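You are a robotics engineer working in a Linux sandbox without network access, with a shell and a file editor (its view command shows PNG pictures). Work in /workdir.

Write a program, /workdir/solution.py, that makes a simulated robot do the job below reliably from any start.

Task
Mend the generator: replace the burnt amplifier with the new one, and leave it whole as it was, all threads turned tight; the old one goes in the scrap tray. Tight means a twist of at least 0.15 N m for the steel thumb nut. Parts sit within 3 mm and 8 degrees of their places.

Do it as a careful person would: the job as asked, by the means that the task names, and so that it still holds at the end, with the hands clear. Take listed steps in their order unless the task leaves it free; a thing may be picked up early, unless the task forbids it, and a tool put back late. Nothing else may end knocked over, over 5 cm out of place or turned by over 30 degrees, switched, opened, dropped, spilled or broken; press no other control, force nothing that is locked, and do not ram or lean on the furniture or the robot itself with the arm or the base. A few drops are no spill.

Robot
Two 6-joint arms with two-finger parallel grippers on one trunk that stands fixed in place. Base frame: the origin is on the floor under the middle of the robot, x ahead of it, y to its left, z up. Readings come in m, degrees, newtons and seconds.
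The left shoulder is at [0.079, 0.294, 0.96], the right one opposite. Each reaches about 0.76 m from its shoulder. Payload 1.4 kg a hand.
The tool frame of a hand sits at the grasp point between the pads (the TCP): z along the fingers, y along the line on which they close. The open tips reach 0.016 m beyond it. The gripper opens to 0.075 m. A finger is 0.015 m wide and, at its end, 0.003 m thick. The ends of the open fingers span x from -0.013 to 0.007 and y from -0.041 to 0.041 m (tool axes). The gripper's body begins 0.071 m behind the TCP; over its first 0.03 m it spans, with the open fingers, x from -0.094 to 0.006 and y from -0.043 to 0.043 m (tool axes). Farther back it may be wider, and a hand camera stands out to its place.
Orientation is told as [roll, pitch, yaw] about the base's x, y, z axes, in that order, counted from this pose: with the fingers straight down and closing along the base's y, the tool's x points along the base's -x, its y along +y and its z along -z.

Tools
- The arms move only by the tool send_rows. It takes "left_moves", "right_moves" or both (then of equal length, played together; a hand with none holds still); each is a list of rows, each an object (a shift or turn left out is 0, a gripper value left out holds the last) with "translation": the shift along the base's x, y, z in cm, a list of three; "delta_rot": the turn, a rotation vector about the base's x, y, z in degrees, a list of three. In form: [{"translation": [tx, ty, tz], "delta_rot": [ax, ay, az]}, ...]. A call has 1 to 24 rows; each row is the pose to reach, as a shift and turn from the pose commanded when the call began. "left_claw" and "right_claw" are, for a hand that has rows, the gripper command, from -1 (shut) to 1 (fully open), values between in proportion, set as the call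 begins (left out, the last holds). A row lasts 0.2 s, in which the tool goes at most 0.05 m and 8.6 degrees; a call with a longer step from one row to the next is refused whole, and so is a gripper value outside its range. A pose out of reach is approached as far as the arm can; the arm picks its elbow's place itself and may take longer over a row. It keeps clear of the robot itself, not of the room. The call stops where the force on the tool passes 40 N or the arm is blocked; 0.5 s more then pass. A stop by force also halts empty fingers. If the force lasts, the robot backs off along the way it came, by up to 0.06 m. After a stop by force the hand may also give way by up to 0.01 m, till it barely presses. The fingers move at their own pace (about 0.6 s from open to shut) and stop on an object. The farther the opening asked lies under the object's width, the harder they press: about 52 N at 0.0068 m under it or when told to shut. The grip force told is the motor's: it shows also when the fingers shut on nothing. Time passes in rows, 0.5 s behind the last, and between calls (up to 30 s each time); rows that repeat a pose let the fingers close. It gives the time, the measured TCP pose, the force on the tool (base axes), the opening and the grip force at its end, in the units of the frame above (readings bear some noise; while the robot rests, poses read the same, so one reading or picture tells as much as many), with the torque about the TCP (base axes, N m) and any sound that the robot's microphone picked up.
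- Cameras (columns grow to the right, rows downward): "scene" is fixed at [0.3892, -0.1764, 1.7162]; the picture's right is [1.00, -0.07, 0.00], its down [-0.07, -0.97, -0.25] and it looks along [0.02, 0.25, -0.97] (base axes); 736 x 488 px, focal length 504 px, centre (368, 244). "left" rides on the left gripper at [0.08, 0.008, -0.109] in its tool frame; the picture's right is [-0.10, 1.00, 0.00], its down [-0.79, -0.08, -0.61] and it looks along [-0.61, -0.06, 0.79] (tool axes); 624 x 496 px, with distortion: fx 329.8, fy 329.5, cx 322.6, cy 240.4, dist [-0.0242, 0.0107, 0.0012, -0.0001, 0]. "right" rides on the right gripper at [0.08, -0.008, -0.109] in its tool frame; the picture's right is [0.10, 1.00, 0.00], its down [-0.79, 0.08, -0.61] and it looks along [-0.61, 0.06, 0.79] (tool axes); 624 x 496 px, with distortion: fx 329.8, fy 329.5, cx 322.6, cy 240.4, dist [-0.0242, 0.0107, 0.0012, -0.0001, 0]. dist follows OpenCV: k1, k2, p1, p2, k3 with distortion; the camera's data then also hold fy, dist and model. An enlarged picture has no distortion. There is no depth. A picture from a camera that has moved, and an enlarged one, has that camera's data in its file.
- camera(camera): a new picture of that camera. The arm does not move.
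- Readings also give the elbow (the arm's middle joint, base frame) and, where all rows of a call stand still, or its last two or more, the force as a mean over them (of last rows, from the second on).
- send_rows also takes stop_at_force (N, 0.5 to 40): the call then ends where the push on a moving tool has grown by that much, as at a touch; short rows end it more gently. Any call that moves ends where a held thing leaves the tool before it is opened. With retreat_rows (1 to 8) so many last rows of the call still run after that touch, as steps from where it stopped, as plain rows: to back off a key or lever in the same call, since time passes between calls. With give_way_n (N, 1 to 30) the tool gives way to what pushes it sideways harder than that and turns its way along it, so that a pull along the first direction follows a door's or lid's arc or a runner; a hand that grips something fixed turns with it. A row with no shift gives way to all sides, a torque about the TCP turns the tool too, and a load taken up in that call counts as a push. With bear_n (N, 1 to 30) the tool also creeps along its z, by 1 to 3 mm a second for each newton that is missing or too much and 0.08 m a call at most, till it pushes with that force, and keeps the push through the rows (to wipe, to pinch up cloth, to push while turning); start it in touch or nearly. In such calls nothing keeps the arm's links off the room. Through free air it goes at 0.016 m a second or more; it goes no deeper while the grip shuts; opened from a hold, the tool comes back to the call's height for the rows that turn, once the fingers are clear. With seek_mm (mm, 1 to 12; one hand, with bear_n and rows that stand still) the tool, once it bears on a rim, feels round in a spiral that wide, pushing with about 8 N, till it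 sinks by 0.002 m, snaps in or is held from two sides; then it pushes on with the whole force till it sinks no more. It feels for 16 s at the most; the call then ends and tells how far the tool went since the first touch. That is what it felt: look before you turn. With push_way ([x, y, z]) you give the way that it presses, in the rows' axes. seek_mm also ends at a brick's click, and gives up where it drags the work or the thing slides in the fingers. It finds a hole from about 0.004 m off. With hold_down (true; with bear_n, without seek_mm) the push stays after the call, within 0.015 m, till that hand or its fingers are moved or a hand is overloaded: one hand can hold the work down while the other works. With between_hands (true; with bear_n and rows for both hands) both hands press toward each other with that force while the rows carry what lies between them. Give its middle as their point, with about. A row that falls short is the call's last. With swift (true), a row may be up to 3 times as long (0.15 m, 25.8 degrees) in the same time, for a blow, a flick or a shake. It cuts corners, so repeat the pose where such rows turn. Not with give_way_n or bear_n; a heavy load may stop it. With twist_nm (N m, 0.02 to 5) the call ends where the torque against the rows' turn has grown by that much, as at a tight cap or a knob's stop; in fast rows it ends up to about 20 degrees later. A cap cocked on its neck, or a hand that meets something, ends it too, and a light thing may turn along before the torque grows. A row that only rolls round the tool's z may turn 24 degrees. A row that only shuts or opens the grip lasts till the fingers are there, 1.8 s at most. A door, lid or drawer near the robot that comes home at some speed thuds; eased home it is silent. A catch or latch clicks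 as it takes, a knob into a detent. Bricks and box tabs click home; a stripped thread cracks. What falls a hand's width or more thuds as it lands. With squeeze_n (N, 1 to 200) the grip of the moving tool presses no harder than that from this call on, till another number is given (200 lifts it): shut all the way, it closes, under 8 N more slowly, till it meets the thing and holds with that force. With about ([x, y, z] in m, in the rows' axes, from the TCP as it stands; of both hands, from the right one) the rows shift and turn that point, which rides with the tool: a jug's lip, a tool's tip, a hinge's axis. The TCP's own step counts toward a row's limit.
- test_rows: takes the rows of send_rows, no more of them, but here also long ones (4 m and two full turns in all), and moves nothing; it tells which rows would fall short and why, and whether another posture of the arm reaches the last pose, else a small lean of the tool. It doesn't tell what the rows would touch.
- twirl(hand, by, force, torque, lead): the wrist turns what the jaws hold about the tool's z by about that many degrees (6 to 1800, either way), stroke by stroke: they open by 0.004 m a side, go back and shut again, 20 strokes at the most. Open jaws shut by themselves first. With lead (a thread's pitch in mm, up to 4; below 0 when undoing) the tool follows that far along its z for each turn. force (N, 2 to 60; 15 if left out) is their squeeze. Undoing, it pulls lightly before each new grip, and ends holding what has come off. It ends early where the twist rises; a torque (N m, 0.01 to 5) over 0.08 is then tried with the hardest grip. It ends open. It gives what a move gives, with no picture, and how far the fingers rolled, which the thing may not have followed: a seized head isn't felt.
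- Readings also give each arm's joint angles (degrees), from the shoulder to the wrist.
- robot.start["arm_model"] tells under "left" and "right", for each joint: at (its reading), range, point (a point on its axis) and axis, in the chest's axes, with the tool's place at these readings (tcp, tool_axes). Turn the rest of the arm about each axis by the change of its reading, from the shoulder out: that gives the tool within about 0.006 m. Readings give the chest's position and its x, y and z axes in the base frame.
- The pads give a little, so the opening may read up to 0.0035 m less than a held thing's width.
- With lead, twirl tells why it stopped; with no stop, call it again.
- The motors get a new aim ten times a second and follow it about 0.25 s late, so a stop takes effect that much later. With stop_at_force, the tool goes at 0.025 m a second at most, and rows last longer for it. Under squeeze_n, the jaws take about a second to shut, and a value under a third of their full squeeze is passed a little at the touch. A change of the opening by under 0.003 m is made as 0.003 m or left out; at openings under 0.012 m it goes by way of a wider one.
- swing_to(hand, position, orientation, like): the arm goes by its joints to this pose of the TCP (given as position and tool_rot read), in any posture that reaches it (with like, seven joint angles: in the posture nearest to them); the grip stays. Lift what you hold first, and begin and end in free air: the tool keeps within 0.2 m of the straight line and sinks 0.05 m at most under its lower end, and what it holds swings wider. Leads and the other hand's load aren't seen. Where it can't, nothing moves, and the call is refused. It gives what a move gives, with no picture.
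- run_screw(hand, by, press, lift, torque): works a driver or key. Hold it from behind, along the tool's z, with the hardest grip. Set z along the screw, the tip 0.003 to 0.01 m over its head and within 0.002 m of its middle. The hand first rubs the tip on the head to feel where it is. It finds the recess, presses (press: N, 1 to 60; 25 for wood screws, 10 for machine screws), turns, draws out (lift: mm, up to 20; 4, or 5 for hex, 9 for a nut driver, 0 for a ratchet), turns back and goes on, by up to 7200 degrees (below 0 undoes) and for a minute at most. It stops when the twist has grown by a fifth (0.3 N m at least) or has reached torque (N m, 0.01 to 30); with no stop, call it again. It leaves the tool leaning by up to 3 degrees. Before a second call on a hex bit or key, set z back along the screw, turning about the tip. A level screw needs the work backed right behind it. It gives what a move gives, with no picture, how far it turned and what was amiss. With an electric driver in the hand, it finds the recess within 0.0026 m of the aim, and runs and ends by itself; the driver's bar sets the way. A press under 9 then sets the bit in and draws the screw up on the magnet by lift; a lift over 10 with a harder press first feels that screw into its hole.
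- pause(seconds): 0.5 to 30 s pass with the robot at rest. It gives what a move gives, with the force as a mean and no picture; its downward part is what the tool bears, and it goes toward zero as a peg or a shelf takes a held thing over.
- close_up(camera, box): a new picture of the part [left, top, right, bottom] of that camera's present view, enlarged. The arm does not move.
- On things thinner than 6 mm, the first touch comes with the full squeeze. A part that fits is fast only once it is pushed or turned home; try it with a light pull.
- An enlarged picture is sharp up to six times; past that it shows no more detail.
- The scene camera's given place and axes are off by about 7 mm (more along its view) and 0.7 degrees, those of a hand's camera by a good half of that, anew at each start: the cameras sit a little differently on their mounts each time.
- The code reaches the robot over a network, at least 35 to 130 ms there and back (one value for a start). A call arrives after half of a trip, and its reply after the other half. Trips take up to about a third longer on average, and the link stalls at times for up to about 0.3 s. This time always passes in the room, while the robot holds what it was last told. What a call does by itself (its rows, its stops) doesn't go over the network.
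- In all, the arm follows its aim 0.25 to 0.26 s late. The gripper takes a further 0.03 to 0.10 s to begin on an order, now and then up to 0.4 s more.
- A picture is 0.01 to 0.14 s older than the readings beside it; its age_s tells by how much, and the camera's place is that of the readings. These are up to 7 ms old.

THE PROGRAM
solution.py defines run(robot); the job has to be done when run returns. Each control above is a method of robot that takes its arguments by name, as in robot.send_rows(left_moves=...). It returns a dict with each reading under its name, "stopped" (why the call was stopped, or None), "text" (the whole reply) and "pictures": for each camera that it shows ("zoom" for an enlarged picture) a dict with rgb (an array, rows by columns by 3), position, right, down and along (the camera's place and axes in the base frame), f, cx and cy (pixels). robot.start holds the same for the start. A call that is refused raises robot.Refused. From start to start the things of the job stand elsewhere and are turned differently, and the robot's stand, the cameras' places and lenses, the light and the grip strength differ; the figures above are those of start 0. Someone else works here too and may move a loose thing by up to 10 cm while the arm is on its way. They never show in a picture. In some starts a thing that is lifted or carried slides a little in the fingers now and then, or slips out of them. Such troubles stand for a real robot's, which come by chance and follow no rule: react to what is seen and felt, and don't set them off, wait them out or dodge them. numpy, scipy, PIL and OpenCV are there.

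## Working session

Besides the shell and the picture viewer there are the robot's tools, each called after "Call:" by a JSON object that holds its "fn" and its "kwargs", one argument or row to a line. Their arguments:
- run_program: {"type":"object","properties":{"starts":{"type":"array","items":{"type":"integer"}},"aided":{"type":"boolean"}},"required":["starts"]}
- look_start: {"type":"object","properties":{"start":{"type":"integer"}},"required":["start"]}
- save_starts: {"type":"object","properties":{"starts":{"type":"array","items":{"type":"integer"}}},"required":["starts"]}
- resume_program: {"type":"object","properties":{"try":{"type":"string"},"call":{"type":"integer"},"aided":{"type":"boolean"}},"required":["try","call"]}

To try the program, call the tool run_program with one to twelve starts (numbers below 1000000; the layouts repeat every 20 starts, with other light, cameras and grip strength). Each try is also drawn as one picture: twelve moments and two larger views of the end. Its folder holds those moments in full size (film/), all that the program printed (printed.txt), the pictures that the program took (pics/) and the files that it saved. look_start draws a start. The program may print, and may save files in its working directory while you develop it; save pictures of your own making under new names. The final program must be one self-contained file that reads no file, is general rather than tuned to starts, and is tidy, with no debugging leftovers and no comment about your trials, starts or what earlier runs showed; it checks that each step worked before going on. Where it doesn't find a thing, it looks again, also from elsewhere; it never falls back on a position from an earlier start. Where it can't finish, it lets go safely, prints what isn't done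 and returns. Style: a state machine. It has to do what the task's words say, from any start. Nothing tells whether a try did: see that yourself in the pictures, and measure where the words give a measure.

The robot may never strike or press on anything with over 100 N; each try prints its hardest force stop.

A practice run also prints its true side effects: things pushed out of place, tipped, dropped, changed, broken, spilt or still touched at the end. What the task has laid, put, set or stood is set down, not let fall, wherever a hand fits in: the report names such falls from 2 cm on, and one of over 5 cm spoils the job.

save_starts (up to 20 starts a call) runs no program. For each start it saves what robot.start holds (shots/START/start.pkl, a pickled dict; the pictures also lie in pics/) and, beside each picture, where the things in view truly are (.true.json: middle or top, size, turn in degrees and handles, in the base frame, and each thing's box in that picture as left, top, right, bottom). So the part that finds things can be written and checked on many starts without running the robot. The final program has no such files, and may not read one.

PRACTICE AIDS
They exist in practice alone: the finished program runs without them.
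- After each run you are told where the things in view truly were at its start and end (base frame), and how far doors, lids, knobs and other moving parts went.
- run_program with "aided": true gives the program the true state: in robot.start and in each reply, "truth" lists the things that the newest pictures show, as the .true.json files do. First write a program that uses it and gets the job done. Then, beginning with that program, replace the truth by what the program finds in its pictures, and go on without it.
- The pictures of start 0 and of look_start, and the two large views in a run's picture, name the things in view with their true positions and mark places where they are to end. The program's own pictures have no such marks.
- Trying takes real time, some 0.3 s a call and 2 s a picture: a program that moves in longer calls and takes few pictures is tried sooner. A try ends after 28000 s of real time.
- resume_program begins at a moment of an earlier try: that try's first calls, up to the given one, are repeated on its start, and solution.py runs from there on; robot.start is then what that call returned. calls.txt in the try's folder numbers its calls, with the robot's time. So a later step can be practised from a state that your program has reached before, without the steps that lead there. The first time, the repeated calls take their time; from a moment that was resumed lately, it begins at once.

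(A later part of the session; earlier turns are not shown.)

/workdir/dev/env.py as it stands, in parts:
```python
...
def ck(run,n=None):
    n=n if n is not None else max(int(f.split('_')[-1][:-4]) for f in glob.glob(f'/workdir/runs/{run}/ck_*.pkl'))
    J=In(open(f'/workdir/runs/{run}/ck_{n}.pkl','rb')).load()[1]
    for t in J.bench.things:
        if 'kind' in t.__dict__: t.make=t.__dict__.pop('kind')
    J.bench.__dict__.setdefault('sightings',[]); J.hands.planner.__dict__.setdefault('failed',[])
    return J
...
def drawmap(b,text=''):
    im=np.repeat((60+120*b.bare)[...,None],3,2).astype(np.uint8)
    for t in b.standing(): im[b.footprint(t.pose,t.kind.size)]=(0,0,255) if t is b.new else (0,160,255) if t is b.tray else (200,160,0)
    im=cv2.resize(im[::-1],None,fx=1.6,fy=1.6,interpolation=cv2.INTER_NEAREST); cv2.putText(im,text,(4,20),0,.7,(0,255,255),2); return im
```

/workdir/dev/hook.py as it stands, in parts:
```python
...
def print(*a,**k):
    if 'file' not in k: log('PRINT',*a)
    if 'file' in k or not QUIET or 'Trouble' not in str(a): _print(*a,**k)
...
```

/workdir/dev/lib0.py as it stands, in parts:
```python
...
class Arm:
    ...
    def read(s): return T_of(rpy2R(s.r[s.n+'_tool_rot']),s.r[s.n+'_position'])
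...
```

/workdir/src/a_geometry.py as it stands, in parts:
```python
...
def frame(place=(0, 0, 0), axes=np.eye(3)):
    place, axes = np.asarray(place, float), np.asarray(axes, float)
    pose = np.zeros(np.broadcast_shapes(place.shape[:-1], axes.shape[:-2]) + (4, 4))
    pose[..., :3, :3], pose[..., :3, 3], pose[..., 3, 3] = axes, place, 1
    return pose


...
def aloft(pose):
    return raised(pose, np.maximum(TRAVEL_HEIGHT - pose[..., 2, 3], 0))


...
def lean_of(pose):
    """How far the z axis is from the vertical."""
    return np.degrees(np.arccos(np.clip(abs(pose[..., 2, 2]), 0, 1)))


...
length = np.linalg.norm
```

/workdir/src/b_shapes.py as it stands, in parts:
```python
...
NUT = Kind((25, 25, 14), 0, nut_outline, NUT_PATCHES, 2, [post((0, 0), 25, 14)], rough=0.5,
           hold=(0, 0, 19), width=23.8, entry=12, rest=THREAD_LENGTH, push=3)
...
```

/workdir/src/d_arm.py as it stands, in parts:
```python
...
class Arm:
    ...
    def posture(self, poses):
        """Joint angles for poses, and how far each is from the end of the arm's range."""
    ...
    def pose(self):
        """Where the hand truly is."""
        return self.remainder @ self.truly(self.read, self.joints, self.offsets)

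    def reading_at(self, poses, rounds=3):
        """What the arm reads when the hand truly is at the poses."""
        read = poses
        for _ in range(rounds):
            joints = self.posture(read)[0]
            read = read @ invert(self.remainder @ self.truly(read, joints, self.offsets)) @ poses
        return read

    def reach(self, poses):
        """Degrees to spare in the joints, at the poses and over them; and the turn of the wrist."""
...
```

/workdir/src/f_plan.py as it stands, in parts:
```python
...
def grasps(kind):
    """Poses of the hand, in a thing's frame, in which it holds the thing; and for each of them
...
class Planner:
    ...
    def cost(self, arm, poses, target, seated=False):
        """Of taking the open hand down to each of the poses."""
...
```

```bash
cd /workdir && cat src/e_bench.py
```

```text
# ------------------------------------------------------------------------------------- bench

@dataclass(eq=False)
class Thing:
    name: str
    make: Kind
    seat: tuple = None          # its place in the generator
    fitted: bool = False
    rise: float = 0.0           # how far a nut is up its thread
    fallen: bool = False        # it left the fingers by itself and has not been set upright since
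    attitude: Kind = None       # how it lies then, once that has been seen
    pose: np.ndarray = None     # in the world, while it lies loose
    grip: np.ndarray = None     # in the tool frame, while it is held

    @property
    def kind(self):
        return self.attitude or self.make


class Generator:
    """The case and whatever is fitted on top of it, as one thing."""

    name, make, fitted, fallen = "generator", OPEN_CASE, False, False

    def __init__(self, cover, knobs, nuts):
        self.cover, self.parts = cover, [cover, *knobs, *nuts]
        self.pose = self.grip = None
        self.home = None        # where it stood before it was drawn near

    def outline(self, eye):
        return np.vstack([outline_at(frame(part.seat + part.rise * UP), part.kind.outline, eye)
                          for part in self.parts if part.fitted])

    @property
    def kind(self):
        if not self.cover.fitted:
            return OPEN_CASE
        patches = [posed(part.kind.patches, frame(part.seat))
                   for part in self.parts if part.fitted and part.kind is not NUT]
        return replace(OPEN_CASE, period=360, outline=self.outline, patches=np.vstack(patches), span=7)


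class Bench:
    """What is known of the things on the bench, and the looking that keeps it true."""

    MIDDLE, CELL, CELLS = np.array([400.0, 50.0, 0.0]), 4.0, 130    # of the map of the mat

    def __init__(self, robot):
        self.robot = robot
        self.arms = [Arm(robot, side) for side in ("left", "right")]
        self.cover = Thing("cover", COVER, COVER_SEAT, True)
        self.knobs = [Thing(f"{name} knob", KNOB, seat, True) for name, seat in zip(("pitch", "volume"), KNOB_SEATS)]
        self.nuts = [Thing(f"{name} nut", NUT, seat, True) for name, seat in zip(("left", "right"), NUT_SEATS)]
        self.burnt = Thing("burnt amplifier", BURNT_AMPLIFIER, AMPLIFIER_SEAT, True)
        self.new = Thing("new amplifier", NEW_AMPLIFIER, AMPLIFIER_SEAT)
        self.tray = Thing("scrap tray", TRAY)
        self.generator = Generator(self.cover, self.knobs, self.nuts)
        self.things = [self.generator, self.cover, *self.knobs, *self.nuts, self.burnt, self.new, self.tray]
        self.cells = self.MIDDLE + grid(self.CELLS, self.CELL)
        self.bare = np.zeros(self.cells.shape[:2], bool)    # where the mat itself was seen
        self.overview = None                                # the last whole picture of the scene
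        self.sightings = []                                 # of a fallen thing, as long as they led to nothing
        self.working = None                                 # the arm that is over the bench

    def seat_of(self, thing):
        return self.generator.pose @ frame(thing.seat)

    def pose_of(self, thing):
        return raised(self.seat_of(thing), thing.rise) if thing.fitted else thing.pose

    def standing(self, but=None):
        """The things that stand on the bench by themselves."""
        return [thing for thing in self.things if thing is not but and thing.pose is not None
                and not thing.fitted and not thing.fallen and thing.grip is None]

    def box_of(self, thing):
        return carry(self.pose_of(thing), box_corners(thing.kind.size))

    def in_tray(self, thing):
        return (abs((invert(self.tray.pose) @ thing.pose)[:2, 3]) < np.array(TRAY.size[:2]) / 2 - 12).all()

    def body(self):
        """The corners of the generator without what stands on it."""
        return carry(self.generator.pose, box_corners((*OPEN_CASE.size[:2], COVER_TOP)))

    def nearest_arm(self, pose):
        return min(self.arms, key=lambda arm: length(pose[:2, 3] - arm.foot))

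    # ---- the map of the mat

    def lookup(self, layer, points):
        index = np.round((points - self.MIDDLE)[..., :2] / self.CELL).astype(int) + self.CELLS
        column, row = np.moveaxis(np.clip(index, 0, 2 * self.CELLS), -1, 0)
        return layer[row, column]

    def footprint(self, pose, size):
        return (abs(carry(invert(pose), self.cells)[..., :2]) < np.array(size[:2]) / 2).all(-1)

    def depth_in(self, layer):
        """For each cell, how far it lies inside the marked ones."""
        return self.CELL * cv2.distanceTransform(layer.astype(np.uint8), cv2.DIST_L2, 5)

    def beyond_mat(self):
        """For each cell, how far it lies outside the mat."""
        mat = np.full(self.bare.shape, not self.bare.any(), np.uint8)
        if self.bare.any():
            cv2.fillConvexPoly(mat, cv2.convexHull(cv2.findNonZero(self.bare.astype(np.uint8))), 1)
        return self.depth_in(mat == 0)

    def relief(self):
        """For each cell, the height of the floor on which a small thing would come to rest."""
        generator, closed = self.generator.pose, self.cover.fitted
        boss = length(self.cells - carry(generator, [(*BOSS, 0)]), axis=-1) < 20
        return np.select([boss & closed, self.footprint(generator, np.subtract(OPEN_CASE.size, 8))],
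                         [BOSS_TOP, COVER_TOP if closed else CASE_FLOOR])

    def tint(self, picture):
        """For each cell, how its colour differs from that of the mat; NaN where the picture does not tell."""
        colours = picture.squarely(self.cells)
        mat = self.bare | self.footprint(self.generator.pose, (260, 200))
        sample = colours[mat & ~self.footprint(self.generator.pose, OPEN_CASE.size) & np.isfinite(colours[..., 0])]
        return colours - (np.median(sample, 0) if len(sample) > 100 else np.nan)

    def chart(self, picture):
        """Adds to the map what has the colour of the mat round the generator and hangs together with it."""
        tint = self.tint(picture)
        alike = smoothed((np.ptp(tint, axis=-1) < 0.13) & (abs(tint.mean(-1)) < 0.55), cv2.MORPH_OPEN)
        near = self.footprint(self.generator.pose, np.add(OPEN_CASE.size, 16))
        labels = cv2.connectedComponents((alike | self.bare | near).astype(np.uint8))[1]
        self.bare = smoothed(labels == labels[near][0], cv2.MORPH_CLOSE)

    def vacant(self, arm, place, size):
        """Looks whether a place is still bare, and strikes from the map what has been put there or near it."""
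        tint = self.tint(self.view(arm).without(map(self.box_of, self.standing())))
        foreign = smoothed(np.ptp(tint, axis=-1) > 0.22, cv2.MORPH_OPEN) & self.bare
        self.bare &= ~(foreign & self.footprint(place, np.add(size, 90)))
        return not (foreign & self.footprint(place, np.add(size, 30))).any()

    # ---- points of view

    def scene(self, around=None):
        """A picture from the fixed camera; with points of the world, an enlarged one of these."""
        if around is None:
            self.overview = Picture(self.robot.camera(camera="scene")["pictures"]["scene"])
            return self.overview
        box = self.overview.box_round(around, 12)
        return Picture(self.robot.close_up(camera="scene", box=box)["pictures"]["zoom"])

    def view(self, arm, around=None):
        picture = arm.picture(around)
        if arm.held is not None:
            picture.hide(carry(arm.pose @ arm.held.grip, box_corners(arm.held.kind.size)))
        return picture

    def enlarged(self, look, pose, size):
        """An enlarged picture of a box; without the generator where that may stand in front of it."""
        picture = look(carry(pose, box_corners(size)))
        if self.generator.pose is None or pose[2, 3] > 15:
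            return picture
        places = carry(invert(self.generator.pose), [pose[:3, 3], picture.pose[:3, 3]])[:, :2]
        thing, eye = np.trunc(np.clip(2 * places / OPEN_CASE.size[:2], -1, 1))
        return picture.without([self.body()]) if thing.any() and (thing * eye < 1).all() else picture

    def vantage(self, arm, point, height, swing=0.0):
        """A pose of the hand from which its camera looks outwards at a point, leaning if that is far."""
        lean, shift = np.array(list(product((0, 12, 24, 36), (0, 25, 50, *range(-40, -281, -40)))), float).T
        back = 10 + height * np.tan(np.radians(lean)) - np.minimum(shift, 0)
        place = np.outer(np.maximum(shift, 0), (1, 0, 0)) + point * (1, 1, 0) + height * UP
        poses = (level(place, arm.bearing(point)) @ frame(np.outer(back, (-1, 0, 0)), turn(np.outer(lean, (0, -1, 0))))
                 @ hand_down((0, 0, 0), swing))
        return poses[np.argmin(lean + 0.6 * abs(shift) + 50 * np.maximum(4 - arm.reach(poses)[0], 0))]

    def lookouts(self, arm):
        """Poses from which an arm sees the bench: from close to its foot, then all round the generator."""
        side = np.sign(arm.foot[1])
        poses = [level((*arm.foot, 0), -bearing * side) @ hand_down((210, 0, 200)) for bearing in (50, 0)]
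        if self.generator.pose is not None:
            poses += [self.vantage(arm, self.generator.pose[:3, 3], 170, swing) for swing in (0, -55, 55, -100, 100)]
        return poses

    def views(self):
        """Ways to look over the whole bench, one camera after the other; and the leeway that each needs."""
        yield self.scene, 2
        for arm in sorted(self.arms, key=lambda arm: -arm.looks):
            for pose in self.lookouts(arm):
                self.employ(arm)
                with suppress(Trouble):
                    arm.travel(pose, opening=70)
                yield partial(self.view, arm), 2 if arm.looks else 7
            self.rest(arm)
            yield self.scene, 2

    def rest(self, arm):
        """Takes an arm back and to its own side, out of the way."""
        side = np.sign(arm.foot[1])
        pose = hand_down((*(arm.foot + (130, 150 * side)), 205), 49 * side)
        if length(arm.pose[:3, 3] - pose[:3, 3]) > 50:
            arm.travel(pose)

    def employ(self, arm):
        """Makes room for an arm."""
        for other in self.arms:
            if other is not arm:
                self.rest(other)
        self.working = arm

    def calibrate(self, arm):
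        """Pins down an arm's offsets by three views of the generator."""
        for height, swing in ((150, 0), (130, 45), (130, -45), (115, 0), (170, 25), (170, -25)):
            if arm.looks < 3:
                self.employ(arm)
                with suppress(Trouble):
                    arm.travel(self.vantage(arm, self.generator.pose[:3, 3], height, swing), opening=70)
                    self.chart(self.sight(arm))
        if arm.looks < 3:
            raise Trouble(f"the {arm.side} camera gets no clear view of the generator")

    # ---- the generator, which also tells each arm where its hand is

    def sight(self, arm, disturbed=False):
        """Looks at the generator from the hand. That corrects the hand's pose, or else, where the
        generator may have moved or plainly has, the generator's."""
        generator, kind = self.generator, self.generator.kind
        picture = self.view(arm)
        found = fit(picture, kind.outline, generator.pose, 5, [3, 3, 3, 1, 1, 1])
        if arm.looks < 2 or disturbed or not found.good:
            found = self.match(picture, kind, generator.pose, [15, 15, 15, 5, 5, 5], 140, range(-45, 46, 3))
        if not found.good:
            raise Trouble("the generator is not in view")
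        surprise = gap(found.pose, generator.pose)
        if arm.looks >= 3 and (disturbed or length(surprise[:2]) > 5 or abs(surprise[5]) > 1.5):
            generator.pose = on_mat(found.pose)
        correction = generator.pose @ invert(found.pose)
        arm.learn(correction @ arm.pose)
        picture.pose = correction @ picture.pose
        return picture

    # ---- loose, fitted and held things

    def match(self, picture, kind, guess, doubt, radius=0, yaws=(0,)):
        """The best fit of a thing from a guess; with a radius, also from searches round the guess,
        there and nearer to and farther from the camera."""
        doubt = np.multiply(doubt, (1, 1, 1, 1, 1, 1 if kind.period else 0.001))
        sight, fits = picture.pose[:3, 3] - guess[:3, 3], []
        for nearer in (None, 0, -1, 1, -2, 2) if radius else (None,):
            start = guess
            if nearer is not None:
                plane = frame(nearer * doubt[2] * sight / length(sight)) @ guess
                start = next(search(picture, kind, plane, radius, yaws))[1]
            fits += [fit(picture, kind.outline, start @ level((x, y, 0), yaw), kind.reach, doubt, kind.rough)
                     for x, y, yaw in kind.aliases]
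            best = max(fits, key=lambda found: found.merit)
            if best.good and best.matched > 0.85:
                break
        return best

    def measure(self, look, thing, guess, leeway=1.0, evidence=0.15):
        """Takes the exact pose of a loose thing from an enlarged picture, if it is near the guess.

        Gives the share of its edges that match; it was found if that is over its kind's likeness.
        """
        kind = thing.kind
        picture = self.enlarged(look, guess, np.add(kind.size, (16, 16, 0)))
        found = self.match(picture, kind, guess, leeway * np.array([5, 5, 3, .7, .7, 6]), 8, range(-9, 10, 3))
        matched = found.matched * (found.matched * found.seen > evidence)
        if matched > kind.likeness:
            thing.pose = found.pose if thing.fallen else level(found.pose[:3, 3], yaw_of(found.pose))
        return matched

    def suspects(self, kind, floors, radius):
        """The likeliest poses for a thing, the best first.

        A floor is a picture, a pose in whose plane it is searched, and a map of what speaks against each place.
        """
        yaws = np.arange(-kind.period / 2, kind.period / 2, 6)
        searches = [search(picture, kind, around, radius, yaws, partial(self.lookup, handicap))
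                    for picture, around, handicap in floors]
        return [guess for score, guess in islice(merge(*searches, key=lambda result: -result[0]), 5) if score > 0.22]

    def detect(self, look, picture, thing, around, radius, leeway=1.0):
        """Searches a picture for a thing that stands upright, and checks the likeliest places enlarged."""
        others = [other for other in self.standing(but=thing) if (thing, other) != (self.burnt, self.tray)]
        floor = picture.without(map(self.box_of, others)), around, self.beyond_mat() > 30
        return any(self.measure(look, thing, guess, leeway, 0.4) > thing.kind.likeness
                   for guess in self.suspects(thing.kind, [floor], radius))

    def find(self, thing):
        around = level(self.MIDDLE, 0 if thing.pose is None else yaw_of(thing.pose))
        if not any(self.detect(look, look(), thing, around, 400, leeway) for look, leeway in self.views()):
            raise Trouble(f"the {thing.name} is nowhere to be seen")

    def inspect(self, arm, thing):
        """Measures a loose thing from above; it may have been moved since it was last seen."""
        for swing in (0, 50):
            height = (85 if thing.kind.size[0] < 50 else 125) + swing
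            arm.travel(self.vantage(arm, thing.pose[:3, 3], height, swing), opening=70)
            if self.detect(partial(self.view, arm), self.view(arm), thing, on_mat(thing.pose), 140):
                return
        if thing.kind.attitudes:
            thing.fallen = True
        else:
            self.find(thing)
        raise Trouble(f"the {thing.name} was not where it had been")

    def offset_of(self, arm, thing):
        """How far a part in the generator is from its seat; None if it is not seen there."""
        seat = self.pose_of(thing)
        picture = self.view(arm, carry(seat, box_corners(np.add(thing.kind.size, (12, 12, 0)))))
        found = self.match(picture, thing.kind, seat, [.5, .5, 4, 1, 1, 1])
        return gap(found.pose, seat) if found.good else None

    def regard(self, arm):
        """Measures how the held thing sits in the fingers."""
        kind, guess = arm.held.kind, arm.pose @ arm.held.grip
        picture = arm.picture(carry(guess, box_corners(np.add(kind.size, (12, 12, 0)))))
        doubt = [3, 3, 3, 2, 2, 2]
        found = self.match(picture, kind, guess, doubt)
        if not found.good:
            found = self.match(picture, kind, guess, np.multiply(doubt, (3, 3, 1, 3, 3, 3)), 15)
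        if found.good:
            arm.held.grip = invert(arm.pose) @ found.pose
        return found.good

    # ---- things that fell

    def recognise(self, picture, kinds, guess):
        """The best fit, and its kind, for a thing that lies in an unknown way near the guess."""
        fits, doubt, relief = [], [10, 10, 6, 8, 8, 10], self.relief()

        def rank(pair):
            found, kind = pair
            afloat = (found.pose - resting(found.pose, kind.size))[2, 3] - self.lookup(relief, found.pose[:3, 3])
            return lean_of(found.pose) / 600 + min(abs(afloat) / 150, 0.1) - found.certainty

        for kind, slanting in product(kinds, (False, True)):
            starts = [slide(picture, kind, frame(guess[:3, 3]) @ pose)
                      for pose in kind.postures() if (lean_of(pose) > 1) == slanting]
            starts.sort(key=lambda start: -start[0])
            fits += [(self.match(picture, kind, pose, doubt), kind) for _, pose in starts[:4]]
        for (found, kind), way in product(sorted(fits, key=rank)[:2], range(0, 360, 90)):
            fits.append((self.match(picture, kind, found.pose @ frame(3.5 * turn(way * UP)[0]), doubt), kind))
        return min(fits, key=rank)

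    def spot(self, look, thing, radius):
        """Searches a view for a thing that fell, and takes the most certain sighting if it is good enough.

        It is less likely where the mat never was bare, and where an unsure sighting has led to nothing.
        """
        kinds, relief, beyond = thing.make.attitudes, self.relief(), self.beyond_mat()
        small = [other for other in self.things if other is not thing and other.kind.size[0] < 50
                 and (other in self.standing() or other.fitted and other in self.generator.parts)]
        picture = look().without(map(self.box_of, small))
        handicap = 0.15 * ~(self.bare | self.footprint(self.tray.pose, (66, 56)) | (beyond > 0)) + (beyond > 90)
        beside = picture.without([self.body()])
        if thing is self.cover:
            relief, beside, handicap = COVER_TOP * (relief > 0), picture, beyond > 90
        floors = [(picture if z else beside, raised(on_mat(thing.pose), z), 2 * handicap + (relief != z))
                  for z in np.unique(relief)]
        best, tried = (0.13, None, None), []
        for guess in chain(*zip_longest(*(self.suspects(kind, floors, radius) for kind in kinds))):
            if guess is None or close_to(guess, tried):
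                continue
            tried.append(guess)
            zoom = self.enlarged(look, guess, np.add(thing.make.size, (24, 24, 6)))
            found, kind = self.recognise(zoom, kinds, guess)
            margin = found.certainty - kind.likeness - self.lookup(handicap, found.pose[:3, 3])
            margin -= 0.08 * (margin < 0.3) * close_to(found.pose, self.sightings)
            margin -= close_to(found.pose, map(self.pose_of, small))
            best = max(best, (margin, found.pose, kind), key=lambda sighting: sighting[0])
            if margin > 0.3:
                break
        if best[1] is not None:
            _, pose, thing.attitude = best
            thing.pose = max(pose, resting(pose, thing.kind.size), key=lambda each: each[2, 3])
        return best[1] is not None

    def seek(self, thing):
        """Finds a thing that fell, and how it lies: from close by where it was lost or is seen from afar."""
        views, height = self.views(), 115 if thing.make.size[0] < 50 else 155
        while True:
            for swing in (0, 50, -50):
                arm, aim = self.nearest_arm(thing.pose), thing.pose[:3, 3]
                self.employ(arm)
                with suppress(Trouble):
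                    arm.travel(self.vantage(arm, aim, height + abs(swing), swing), opening=70)
                    if thing is not self.cover and length(aim[:2] - self.generator.pose[:2, 3]) < 110:
                        self.sight(arm)
                seen = self.spot(partial(self.view, arm), thing, 160)
                if seen and (swing or length(thing.pose[:2, 3] - aim[:2]) < 70):
                    self.sightings.append(thing.pose)
                    return
            if not any(self.spot(look, thing, 400) for look, _ in views):
                raise Trouble(f"the {thing.name} is nowhere to be seen")
```

```bash
cd /workdir && sed -n 143,232p runs/055_start145/log.txt | cut -c1-200
```

```text
#381   800s ===== fit_part right nut
#381   800s fit_part right nut
#381   800s  insert right nut
#381   800s   take right nut .
#381   800s    taking: left yaw-15 lean0
#381   800s    inspect L right nut
#384   803s     measure: right nut True m=1.00 s=1.00 G[107.8  80.7   1.3  -0.1  -0.2 120. ] d[-1.3  0.7  1.3]
#384   803s    taking: left yaw180 lean7
#387   810s    measure: right nut True m=0.98 s=1.00 G[106.5  80.7   1.3   0.1  -0.1 120. ] d[-1.   0.9  0. ]
#390   816s    measure: right nut True m=0.95 s=1.00 G[106.   80.9   1.5   0.2  -0.1 120. ] d[-0.2  0.5  0.1]
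#391   817s    shut_on: hand[107.9  83.1  23.2] y-60 l7 F[-2.7  1.7  0.4] Mz0.02 op23.2
#394   827s   lay L G[106  79   0]y-90l0
#396   829s    regard: True m=0.98 s=0.74 grip[ 1.1 -0.1 20.5] tilt[-7.5 -0.1] moved[ 0.2 -0.  -0.8 -0.3  0.4 -0. ]
#399   835s   take right nut .
#399   835s    taking: left yaw-165 lean0
#399   835s    inspect L right nut
#402   839s     measure: right nut True m=1.00 s=1.00 G[107.   79.5   1.4   0.3  -0.1 -90.2] d[-1.5  0.6  1.4]
#402   839s    taking: left yaw180 lean7
#404   845s    measure: right nut True m=0.97 s=1.00 G[105.7  79.8   2.9   0.1   0.  -90.2] d[-0.7  1.1  1.4]
#406   848s    measure: right nut True m=0.98 s=1.00 G[105.3  79.2   2.5   0.1  -0.  -90.2] d[-0.8 -0.1 -0.4]
#407   850s    shut_on: hand[106.9  78.7  25.5] y90 l7 F[-3.   2.4 -1.2] Mz0.01 op23.2
#409   855s   lay L G[106  79   0]y-90l0
#411   857s    regard: True m=0.98 s=0.74 grip[ 1.9 -0.1 21.6] tilt[-7. -0.] moved[ 0.2  0.1 -1.1 -0.   0.   0. ]
#414   863s   take right nut .
#414   863s    taking: left yaw-165 lean0
#414   863s    inspect L right nut
#417   867s     measure: right nut True m=1.00 s=1.00 G[107.4  80.3   1.4   0.3  -0.1 -90.2] d[-1.4  0.6  1.4]
#417   867s    taking: left yaw180 lean7
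#419   873s    measure: right nut True m=0.97 s=1.00 G[105.9  80.    2.4   0.1   0.  -90.2] d[-1.3  0.9  1. ]
#421   877s    measure: right nut True m=1.00 s=1.00 G[105.4  79.3   2.6   0.1  -0.  -90.2] d[-0.8 -0.2  0.2]
#422   878s    shut_on: hand[106.1  78.   24.5] y90 l7 F[-3.2  2.5 -0.1] Mz-0.03 op23.2
#424   883s   lay L G[106  79   0]y-90l0
#426   885s    regard: True m=0.98 s=0.74 grip[ 0.9  0.  21.3] tilt[-7. -0.] moved[-0.  -0.  -1.3 -0.   0.  -0. ]
#429   891s PRINT Trouble in 'turn the nuts on tight': the right nut cannot be held as needed.
#429   891s ===== TIGHTEN_NUTS
#429   891s fit_part right nut
#429   891s  insert right nut
#429   891s   take right nut .
#429   891s    taking: left yaw180 lean7
#429   891s    inspect L right nut
#432   895s     measure: right nut True m=1.00 s=1.00 G[108.4  82.8   1.3   0.2  -0.1 -90. ] d[-1.1 -0.2  1.3]
#432   895s    taking: left yaw30 lean7
#435   902s    measure: right nut True m=0.98 s=1.00 G[106.7  84.    1.7   0.1   0.1 -90. ] d[-0.4  2.1  0.4]
#439   910s    measure: right nut True m=0.97 s=1.00 G[106.1  84.4   2.    0.2   0.2 -90. ] d[-0.2  0.7  0.3]
#440   911s    shut_on: hand[105.9  85.9  23.6] y-60 l7 F[-2.7  2.  -0.3] Mz0.02 op23.6
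#442   916s   lay L G[106  79   0]y-90l0
#444   918s    regard: True m=0.91 s=0.74 grip[ 0.8  0.1 19.9] tilt[-7.8 -0.8] moved[ 0.2  0.3 -1.3  0.6 -1.   0. ]
#447   924s   take right nut .
#447   924s    taking: left yaw-165 lean0
#447   924s    inspect L right nut
#450   928s     measure: right nut True m=1.00 s=1.00 G[106.3  80.8   1.6   0.3  -0.1 -89.9] d[-1.2  0.3  1.6]
#450   928s    taking: left yaw180 lean7
#453   935s    measure: right nut True m=0.97 s=1.00 G[105.7  78.5   1.8   0.1   0.  -89.9] d[-2.  -1.2  0.3]
#455   938s    measure: right nut True m=0.97 s=1.00 G[105.5  76.9   2.6   0.1   0.1 -89.9] d[-1.2 -1.   0.7]
#459   947s    shut_on: hand[105.7  74.2  21.3] y90 l7 F[ 1.5 -1.2  0.7] Mz0.02 op23.6
#461   952s   lay L G[106  79   0]y-90l0
#463   954s    regard: True m=0.96 s=0.74 grip[-1.3 -0.1 18.6] tilt[-6.7  0.4] moved[ 0.6  0.5  0.2 -0.1 -0.5  0. ]
#466   959s   take right nut .
#466   959s    taking: left yaw-165 lean0
#466   959s    inspect L right nut
#469   964s     measure: right nut True m=1.00 s=1.00 G[107.   81.7   1.6   0.3  -0.1 -90.1] d[-1.2  0.4  1.6]
#469   964s    taking: left yaw180 lean7
#471   969s    measure: right nut True m=0.98 s=1.00 G[105.9  81.2   2.2   0.1   0.  -90.1] d[-1.2  0.4  0.7]
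#472   972s    ease: miss[-1.   3.3 -2.5] sag[ 1.1  0.9  2.7 -0.2 -0.2 -0.4] F[-3.2  1.2  0.2]
#473   974s    ease: miss[-2.7  1.3 -4.8] sag[-0.3  1.5  0.8 -0.1  0.  -0.4] F[-1.5  0.6 -0.4]
#474   977s    ease: miss[ 1.9 -3.   3.2] sag[ 0.6 -0.   2.1 -0.2 -0.2 -0.3] F[ 4. -2.  1.]
#476   983s    ease: miss[-1.9  1.4 -4.4] sag[-0.8  0.9 -1.  -0.1  0.1 -0.4] F[-4.6  2.5 -0.7]
#478   985s    measure: right nut True m=0.97 s=1.00 G[105.5  81.6   2.8   0.1   0.  -90.1] d[0.1 0.6 0.5]
#481   991s    shut_on: hand[105.9  79.1  22. ] y90 l7 F[0.6 0.2 0.4] Mz-0.03 op23.6
#483   996s   lay L G[106  79   0]y-90l0
#485   998s    regard: True m=0.96 s=0.74 grip[-0.3 -0.1 19.6] tilt[-6.6  0.1] moved[ 0.6  0.6  0.5  0.2 -0.4  0. ]
#488  1005s PRINT Trouble in 'turn the nuts on tight': the right nut cannot be held as needed.
#488  1005s ===== TIGHTEN_NUTS
#488  1005s fit_part right nut
#488  1005s  insert right nut
#488  1005s   take right nut .
#488  1005s    taking: left yaw-165 lean0
#488  1005s    inspect L right nut
#491  1009s     measure: right nut True m=1.00 s=1.00 G[106.2  80.5   1.3   0.3  -0.1 -89.7] d[-1.4  0.6  1.3]
#491  1009s    taking: left yaw-165 lean0
#494  1016s    measure: right nut True m=0.95 s=1.00 G[104.5  81.9   2.   -0.   -0.  -89.7] d[-0.2  2.2  0.8]
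#497  1022s    measure: right nut True m=0.94 s=1.00 G[104.9  80.9   2.   -0.    0.  -89.7] d[-0.4 -0.9 -0. ]
#499  1025s    shut_on: hand[106.1  80.9  23.1] y105 l0 F[ 1.8 -1.   0.2] Mz-0.01 op23.6
#503  1032s   regard: True m=0.72 s=0.74 grip[-0.5 -0.1 20.2] tilt[ 0. -0.] moved[ 0.2 -0.2  0.2  0.  -0.  -0. ]
#512  1045s   trial 0 land [-0.5 -0.2] rest [ 0.2 -0.2 12. ]
#515  1049s   regard: True m=0.74 s=0.74 grip[-0.5 -0.  20.2] tilt[ 0.  -0.1] moved[ 0.   0.   0.   0.  -0.1 -0. ]
#522  1060s   trial 1 land [-0.5  0.1] rest [-1.4 -0.2  5.7]
#524  1065s   push_home: True [-1.4  0.2  6.2]
#528  1067s  offset_of: right nut [-0.1 -0.  -0.2  0.2 -0.1  0. ] m=1.00 s=1.00 true 
#528  1067s ===== screw_down right nut
```

```bash
cd /workdir && cat dev/hook.py; cat dev/env.py
```

```text
# ===================== development harness (not part of the solution) =====================
import pickle, os, sys, time, traceback, glob, io
np.set_printoptions(precision=1,suppress=True,linewidth=220)
ROBOT=None; DEPTH=[0]; DETAIL=set(); STOP_AT=None; PICS=[]; KEEP_PICS=True
def log(*a):
    with open('log.txt','a') as f: print(f'#{ROBOT.n:<4d}{ROBOT.t:5.0f}s'+' '*DEPTH[0] if ROBOT else '',*a,file=f)
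class Proxy:
    def __init__(s,robot,n=0):
        s._r=robot; s.start=robot.start; s.Refused=robot.Refused; s.n=n; s.t=0; s.truth={}; s.last=None
    def __getattr__(s,k):
        if k.startswith('_'): raise AttributeError(k)
        f=getattr(s._r,k)
        def g(**kw):
            r=f(**kw); s.n+=1; s.t=r.get('time',s.t); s.last=r
            if r.get('truth'):
                s.truth={}
                for t in r['truth']:
                    if 'centre' in t: s.truth.setdefault(t['name'],[]).append(t)
            if k=='send_rows':
                x=[l for l in r['text'].split('\n') if 'out of reach' in l or not l.startswith(('left','right','time','chest','stops so far')) and l.strip()]
                if x: log('!!',' | '.join(x)[:200])
            return r
        return g
def six(T,ref=np.eye(4)): return gap(invert(ref)@T,np.eye(4))
def G(): return JOB.bench.generator.pose if JOB.bench.generator.pose is not None else np.eye(4)
def where(arm):
    T=invert(G())@arm.pose; t=arm.held
    s=f"hand{T[:3,3]} y{yaw_of(T):.0f} l{lean_of(T):.0f} F{arm.force} Mz{arm.torque[2]:.2f} op{arm.opening:.1f}"
    if t is not None and getattr(t,'seat',None) is not None:
        g=six(arm.pose@t.grip,JOB.bench.seat_of(t))
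        if length(g[:3])<45:
            P=invert(JOB.bench.seat_of(t))@arm.pose@t.grip; s+=f' part{g[:3]} tilt{P[:2,2]*57.3} y{yaw_of(P):.1f}'
    return s
def tru(name,ref=None):
    ref=G() if ref is None else ref
    return [(np.round(carry(invert(ref),[np.array(t['centre'])*1000-MAT_LEVEL*UP])[0]).astype(int).tolist(),round(t['yaw']-float(yaw_of(ref))),t['tilt']) for t in ROBOT.truth.get(name,[])]
def brief(x):
    if isinstance(x,Arm): return x.side[0].upper()
    if isinstance(x,(Thing,Generator)): return x.name
    if isinstance(x,np.ndarray) and x.shape==(4,4): T=invert(G())@x; return f'G{T[:3,3].round().astype(int)}y{yaw_of(T):.0f}l{lean_of(T):.0f}'
    if isinstance(x,np.ndarray) and x.size<=6: return str(x)
    if isinstance(x,tuple): return '('+','.join(brief(v) for v in x)+')'
    if isinstance(x,(bool,np.bool_,int,str,State,type(None))): return str(x)
    if isinstance(x,float): return f'{x:.1f}'
    return '.'
def wrap(cls,name,before=False,after=None):
    f=getattr(cls,name)
    def g(self,*a,**k):
        if before: log(name,*[brief(x) for x in a])
        DEPTH[0]+=before; t0=time.process_time()
        try: r=f(self,*a,**k)
        finally: DEPTH[0]-=before
        if after:
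            s=after(self,r,*a,**k)
            if s: log(name+':',s)
        return r
    setattr(cls,name,g)
for n in ('take','insert','unscrew','screw_down','shift_generator','lay','pull_out','fit_part'): wrap(Hands,n,True)
for n in ('find','inspect','seek'): wrap(Bench,n,True)
wrap(Hands,'rescue',True)
def part_place(arm): t=arm.held; return (invert(G())@arm.pose@t.grip)[:3,3]-t.seat
wrap(Hands,'push_home',after=lambda s,r,arm,*a:f'{r} {part_place(arm)}')
_sight=Bench.sight
def sight(self,arm,*a,**k):
    g=self.generator.pose; p=_sight(self,arm,*a,**k); f=sys._getframe(2)
    if self.generator.pose is not g: log('generator moved',six(self.generator.pose,g)[[0,1,5]])
    if f.f_code.co_name=='insert' and 'landing' in f.f_locals and arm.held is not None and part_place(arm)[2]<arm.held.kind.entry+1.5: log('trial',f.f_locals['trial'],'land',f.f_locals['landing'],'rest',part_place(arm))
    return p
Bench.sight=sight
wrap(Arm,'ease',after=lambda s,r,pose,step=3,force=None:f'miss{r} sag{s.sag} F{s.force}' if force is None and length(r)>4 else None)
wrap(Hands,'shut_on',after=lambda s,r,arm,*a,**k:None if any(f.name=='regrip' for f in traceback.extract_stack()) else where(arm))
wrap(Planner,'taking',after=lambda s,r,t,*a:f'{r[0].side} yaw{yaw_of(r[2]):.0f} lean{lean_of(r[2]):.0f}')
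wrap(Bench,'measure',after=lambda s,r,look,t,guess,*a:f'{t.name} {r>t.kind.likeness} m={LAST[0].matched:.2f} s={LAST[0].seen:.2f} G{six(LAST[0].pose,G())} d{(LAST[0].pose-guess)[:3,3]}')
wrap(Bench,'regard',after=lambda s,r,arm:f'{r} m={LAST[0].matched:.2f} s={LAST[0].seen:.2f} grip{arm.held.grip[:3,3]} tilt{arm.held.grip[:2,2]*57.3} moved{gap(LAST[0].pose,LAST[1])}')
TRUE={'cover':'generator cover','knob':'ribbed knob','nut':'steel thumb nut','amplifier':'amplifier'}
def rel(t):
    c=ROBOT.truth.get('generator case')
    return tru(TRUE[t.name.split()[-1]],level(np.array(c[0]['centre'])*1000*(1,1,0),c[0]['yaw'])) if c else ''
wrap(Bench,'offset_of',after=lambda s,r,arm,t:f'{t.name} {r} m={LAST[0].matched:.2f} s={LAST[0].seen:.2f} true {rel(t)}')
wrap(Hands,'stroke',after=lambda s,r,arm,nut,by,*a,**k:f'{by:.0f} {r} rise{nut.rise:.1f} '+where(arm).split(' part')[0] if k or 'strokes' in DETAIL else None)
wrap(Arm,'send',after=lambda s,r,*a,**k:where(s) if any(f.name in DETAIL for f in traceback.extract_stack()) and not any(f.name in('take','lay') and f.name not in DETAIL for f in traceback.extract_stack()) else None)
LAST=[None,None]
_match=Bench.match
def match(self,picture,kind,guess,doubt,*a):
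    f=_match(self,picture,kind,guess,doubt,*a); LAST[:]=f,guess
    if KEEP_PICS: keep_pic('match',picture,kind,guess,f)
    return f
Bench.match=match
_recognise=Bench.recognise
def recognise(self,picture,kinds,guess):
    global KEEP_PICS
    KEEP_PICS=False; f,kind=_recognise(self,picture,kinds,guess); KEEP_PICS=True; LAST[:]=f,guess; keep_pic('match',picture,kind,guess,f)
    log(f'recognise: {kind.tilt:.0f} c={f.certainty:.2f} m={f.matched:.2f} s={f.seen:.2f} G{six(f.pose,G())[:3]} l{lean_of(f.pose):.0f}'); return f,kind
Bench.recognise=recognise
_spot=Bench.spot
def spot(self,look,t,radius):
    def look2(*a):
        p=look(*a)
        if not a: keep_pic('whole',p,t.make,t.pose,None); look2.truth=tru(TRUE[t.name.split()[-1]] if t is not self.burnt else 'burnt amplifier')
        return p
    r=_spot(self,look2,t,radius); log('SPOT',t.name,radius,r,(f'{t.kind.tilt:.0f} {six(t.pose,G())[:3]} l{lean_of(t.pose):.0f}' if r else ''),'TRUTH',look2.truth); return r
Bench.spot=spot
def kind_name(kind):
    ks={k:v for k,v in globals().items() if isinstance(v,Kind) and k.isupper()}
    ks.update({f'{k}.attitudes[{i}]':a for k,v in ks.items() for i,a in enumerate(v.attitudes)})
    ks.update({f'{k}.crosswise':v.crosswise for k,v in ks.items() if v.crosswise})
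    return next((k for k,v in ks.items() if v is kind),None)
def keep_pic(tag,picture,kind=None,guess=None,found=None):
    name=kind_name(kind)
    d=dict(picture.__dict__); d['image']=np.clip(d['image'].round(),0,255).astype(np.uint8)
    os.makedirs('seen',exist_ok=True); pickle.dump((tag,d,name,guess,found and found.pose,G()),open(f'seen/{ROBOT.n:04d}_{tag}.pkl','wb'))
_chart=Bench.chart
def chart(self,picture): keep_pic('chart',picture); _chart(self,picture)
Bench.chart=chart
_vacant=Bench.vacant
def vacant(self,arm,place,size):
    n=self.bare.sum(); r=_vacant(self,arm,place,size)
    if not r or n>self.bare.sum(): log('vacant',r,brief(place),'struck',n-self.bare.sum())
    return r
Bench.vacant=vacant
_learn=Arm.learn
def learn(self,seen):
    g=gap(seen,self.pose); _learn(self,seen)
    if self.looks<=3 or length(g[:3])>2.5 or length(g[3:])>1: log(f'sight {self.side[0]} surprise',g,where(self) if self.held else '')
Arm.learn=learn
class Out(pickle.Pickler):
    def persistent_id(s,o):
        if isinstance(o,Proxy): return 'ROBOT'
        if isinstance(o,State): return 'State.'+o.name
        if isinstance(o,Kind): return kind_name(o)
        if isinstance(o,type):
            return next((k for k,v in globals().items() if v is o and (isinstance(o,Kind) or o in (Job,Bench,Hands,Planner,Arm,Thing,Generator,Picture))),None)
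class In(pickle.Unpickler):
    def persistent_load(s,k): return eval(k)
def checkpoint(tag):
    b=JOB.bench; saved=[(p,p.image,p.hidden) for p in [b.overview]+[a.whole_view for a in b.arms] if p is not None]
    for p,_,_ in saved: p.image=p.hidden=None
    with open(f'ck_{ROBOT.n}.pkl','wb') as f: Out(f).dump((ROBOT.n,JOB))
    for p,i,h in saved: p.image,p.hidden=i,h
    log('=====',tag)
class Halt(Exception): pass
_recover=Job.recover
def recover(self):
    checkpoint(self.state.name)
    if self.state.name==STOP_AT: raise Halt()
    _recover(self)
Job.recover=recover
for n in ('unscrew','screw_down','fit_part'):
    def mk(n,f):
        def g(self,t):
            if not os.path.exists(f'ck_{ROBOT.n}.pkl'): checkpoint(n+' '+t.name)
            return f(self,t)
        return g
    setattr(Hands,n,mk(n,getattr(Hands,n)))
_print=print
def print(*a,**k):
    if 'file' not in k: log('PRINT',*a)
    if 'file' in k or not QUIET or 'Trouble' not in str(a): _print(*a,**k)
RESUME=None; QUIET=False
_free=Hands.free
def free(self,arm):
    t=arm.held; _free(self,arm)
    log('free',t.name,'fallen',t.fallen,'fitted',t.fitted,brief(t.pose))
Hands.free=free
_rescue=Hands.rescue
def rescue(self,t):
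    _rescue(self,t); log('RESCUED',t.name)
Hands.rescue=rescue
wrap(Planner,'tipping',after=lambda s,r,arm,t:f'tip{np.degrees(np.arccos(min(1,r[2,2]))):.0f} hand {brief(r@invert(t.grip))}')
def begin(robot):
    global ROBOT,JOB
    ROBOT=Proxy(robot)
    if RESUME: ROBOT.n,JOB=In(open('/workdir/runs/'+RESUME,'rb')).load()
    else: JOB=Job(ROBOT)
    for t in JOB.bench.things:
        if 'kind' in t.__dict__: t.make=t.__dict__.pop('kind')
    JOB.hands.planner.__dict__.setdefault('failed',[])
    return JOB
def run(robot):
    try: begin(robot).run(); checkpoint('END')
    except Halt: pass
    except Exception: log(traceback.format_exc())
import glob
for f in sorted(glob.glob('/workdir/src/[a-z]_*.py')): exec(compile(open(f).read(),f,'exec'))
import pickle,os,sys,time
np.set_printoptions(precision=1,suppress=True,linewidth=220)
def pic_of(d):
    p=Picture.__new__(Picture); p.__dict__.update(d); p.image=p.image.astype(np.float32); return p
def seen(run,n):
    tag,d,name,guess,found,G=pickle.load(open(glob.glob(f'/workdir/runs/{run}/seen/{n:04d}_*.pkl')[0],'rb')); return pic_of(d),eval(name or 'None'),guess,found,G
class In(pickle.Unpickler):
    def persistent_load(s,k): return None if k=='ROBOT' else eval(k)
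def ck(run,n=None):
    n=n if n is not None else max(int(f.split('_')[-1][:-4]) for f in glob.glob(f'/workdir/runs/{run}/ck_*.pkl'))
    J=In(open(f'/workdir/runs/{run}/ck_{n}.pkl','rb')).load()[1]
    for t in J.bench.things:
        if 'kind' in t.__dict__: t.make=t.__dict__.pop('kind')
    J.bench.__dict__.setdefault('sightings',[]); J.hands.planner.__dict__.setdefault('failed',[])
    return J
def drawfit(p,outline,pose,sc=1,text=''):
    im=np.clip((p.image[...,::-1]/255)**.7*255,0,255).astype(np.uint8).copy(); im[p.hidden>0]//=2
    im=cv2.resize(im,None,fx=sc,fy=sc)
    if outline is not None:
      e=outline(carry(invert(pose),p.pose[None,:3,3])[0]); g=max(1,.25*p.focal[0]/length(p.pose[:3,3]-pose[:3,3]))
      m,a,f=trace_edges(p,pose,e,2*g); px=p.pixels(carry(pose,e[:,:3])); r=((px-m)*a).sum(1)
      for u,ok,rr in zip(px,f,r):
        if abs(u).max()<3000: cv2.circle(im,tuple(np.round(((u+.5)*sc-.5)*16).astype(int)),24,(0,255,0) if ok and abs(rr)<g else (0,0,255),-1,cv2.LINE_AA,4)
    cv2.putText(im,text,(4,20),0,.7,(0,255,255),2,cv2.LINE_AA)
    return im
def sheet(ims,cols,name='/workdir/view/m.png',sc=1):
    h=max(i.shape[0] for i in ims);w=max(i.shape[1] for i in ims)
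    ims=[np.pad(i,((0,h-i.shape[0]),(0,w-i.shape[1]),(0,0))) for i in ims]; ims+=[ims[0]*0]*(-len(ims)%cols)
    cv2.imwrite(name,cv2.resize(np.vstack([np.hstack(ims[i:i+cols]) for i in range(0,len(ims),cols)]),None,fx=sc,fy=sc,interpolation=cv2.INTER_AREA))
def rectified(p,ref,z,half=30,s=8):
    g=(np.arange(int(2*half*s))+.5)/s-half
    P=np.stack(np.broadcast_arrays(g[None,:],-g[:,None],float(z)),-1)
    im=np.clip((p.colours(p.pixels(carry(ref,P)))[...,::-1]/255)**.6*255,0,255).astype(np.uint8).copy()
    for k in range(-int(half//5)*5,int(half)+1,5):
        q=int((k+half)*s); im[q-1:q,::6]=(0,255,255); im[::6,q-1:q]=(0,255,255)
    return im
def drawmap(b,text=''):
    im=np.repeat((60+120*b.bare)[...,None],3,2).astype(np.uint8)
    for t in b.standing(): im[b.footprint(t.pose,t.kind.size)]=(0,0,255) if t is b.new else (0,160,255) if t is b.tray else (200,160,0)
    im=cv2.resize(im[::-1],None,fx=1.6,fy=1.6,interpolation=cv2.INTER_NEAREST); cv2.putText(im,text,(4,20),0,.7,(0,255,255),2); return im
```

```bash
cd /workdir && cat > dev/t1.py <<'EOF'
exec(open('/workdir/dev/env.py').read())
J=ck('055_start145',429); b=J.bench; P=J.hands.planner; nut=b.nuts[1]; arm=b.arms[0]
print(nut.pose[:3,3], b.generator.pose[:3,3], arm.foot, length(nut.pose[:2,3]-arm.foot))
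holds,appr=grasps(NUT)
v=lean_of(holds)<1
for d in (-10,-5,-2,0,2,5):
    out=(nut.pose[:3,3]-np.r_[arm.foot,0]); out[2]=0; out/=length(out)
    poses=frame(d*out)@nut.pose@holds[v]
    r,w=arm.reach(poses)
    print(d,r.max(),P.cost(arm,poses,nut).min())
    print('   low',arm.posture(arm.reading_at(poses,1))[1].max(),'aloft',arm.posture(arm.reading_at(aloft(poses),1))[1].max())
print(arm.posture(arm.reading_at(aloft(nut.pose@holds[v][0]),1)), arm.limits)
cv2.imwrite('view/m.png',drawmap(b))
EOF
python3 dev/t1.py; cat src/a_geometry.py | sed -n 1,127p
```

```text
[522.1  59.2   0. ] [388.4  76.   -0. ] [ 60. 300.] 521.0417904852453
-10 16.171296066082903 3.1346731380350934
   low 27.827950913967044 aloft 16.171296066082903
-5 14.629685491346365 3.1360959205799666
   low 26.245703483953292 aloft 14.629685491346365
-2 13.62427972437726 3.136938339953179
   low 25.229965047078885 aloft 13.62427972437726
0 12.912617636132936 1000.0
   low 24.51962841921926 aloft 12.912617636132936
2 12.161263693460882 1000.0
   low 23.77855835755905 aloft 12.161263693460882
5 10.938184183071229 1000.0
   low 21.82956981189794 aloft 10.938184183071229
(array([  34. ,   58. ,   47.8,   74.2,   90.2, -106.7]), array(6.3)) [[-148.  -88.    2.  -88.    2. -118.]
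 [ 173.  118.  175.   88.  178.  118.]]
"""Mends the tone generator: opens it, swaps the burnt amplifier for the new one and closes it.

Lengths are in mm, angles in degrees, poses are 4 x 4 matrices. The world frame has the axes of
the robot's base and z = 0 on the work mat. The origin of a thing is the middle of its underside.
"""
import re
from collections import Counter
from contextlib import suppress
from copy import copy
from dataclasses import dataclass, replace
from enum import Enum
from functools import partial
from heapq import merge
from itertools import chain, combinations, islice, product, zip_longest
from typing import Callable

import cv2
import numpy as np
from scipy.spatial.transform import Rotation

MAT_LEVEL = 746.0           # nominal height of the bench; the hand cameras measure the true one
TRAVEL_HEIGHT = 105.0       # of the grasp point: hand and load pass over everything on the mat
TIP = 16.0                  # the fingertips reach this far beyond the grasp point
UP = np.array([0.0, 0.0, 1.0])
FINGERS_DOWN = np.diag([-1.0, 1.0, -1.0])


class Trouble(Exception):
    """A step did not work out and may be tried again."""


# ---------------------------------------------------------------------------------- geometry

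def turn(vector):
    """Rotation matrices of rotation vectors."""
    vector = np.asarray(vector, float)
    axes = Rotation.from_rotvec(vector.reshape(-1, 3), degrees=True).as_matrix()
    return axes.reshape(vector.shape[:-1] + (3, 3))


def turn_of(axes):
    """Rotation vectors of rotation matrices."""
    vector = Rotation.from_matrix(axes.reshape(-1, 3, 3)).as_rotvec(degrees=True)
    return vector.reshape(axes.shape[:-1])


def frame(place=(0, 0, 0), axes=np.eye(3)):
    place, axes = np.asarray(place, float), np.asarray(axes, float)
    pose = np.zeros(np.broadcast_shapes(place.shape[:-1], axes.shape[:-2]) + (4, 4))
    pose[..., :3, :3], pose[..., :3, 3], pose[..., 3, 3] = axes, place, 1
    return pose


def square_axes(columns):
    u, _, v = np.linalg.svd(np.column_stack(columns))
    return u @ v


def level(place, yaw=0.0):
    return frame(place, turn(np.multiply.outer(yaw, UP)))


def hand_down(place, yaw=0.0):
    return level(place, yaw) @ frame(axes=FINGERS_DOWN)


def raised(pose, by):
    return frame(np.multiply.outer(by, UP)) @ pose


def aloft(pose):
    return raised(pose, np.maximum(TRAVEL_HEIGHT - pose[..., 2, 3], 0))


def yaw_of(pose):
    """Turn about the vertical, for a level thing as for a hand that points down."""
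    return np.degrees(np.arctan2(-pose[..., 0, 1], pose[..., 1, 1]))


def lean_of(pose):
    """How far the z axis is from the vertical."""
    return np.degrees(np.arccos(np.clip(abs(pose[..., 2, 2]), 0, 1)))


def on_mat(pose):
    return level(pose[:3, 3] * (1, 1, 0), yaw_of(pose))


def close_to(pose, others):
    """How many of the others lie at about the same place on the bench."""
    return sum(length((other - pose)[:2, 3]) < 12 for other in others)


def nudge(change):
    """The pose made of three shifts and a rotation vector."""
    return frame(change[..., :3], turn(change[..., 3:]))


def gap(to, start):
    """Shift and rotation vector, in world axes, from one pose to another."""
    axes = to[..., :3, :3] @ np.swapaxes(start[..., :3, :3], -1, -2)
    return np.concatenate([to[..., :3, 3] - start[..., :3, 3], turn_of(axes)], -1)


def moved(pose, change):
    return frame(pose[..., :3, 3] + change[..., :3], turn(change[..., 3:]) @ pose[..., :3, :3])


def carry(pose, points):
    """Points given in the frame of a pose, in the frame that the pose is given in."""
    return np.asarray(points, float) @ np.swapaxes(pose[..., :3, :3], -1, -2) + pose[..., None, :3, 3]


def box_corners(size):
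    return np.array([[x / 2, y / 2, z] for z in (0, 1)
                     for x, y in ((-1, -1), (1, -1), (1, 1), (-1, 1))]) * size


def resting(pose, size):
    """The pose, raised or lowered till a box of that size just touches the floor."""
    return raised(pose, -carry(pose, box_corners(size))[..., 2].min(-1))


invert = np.linalg.inv
length = np.linalg.norm
```

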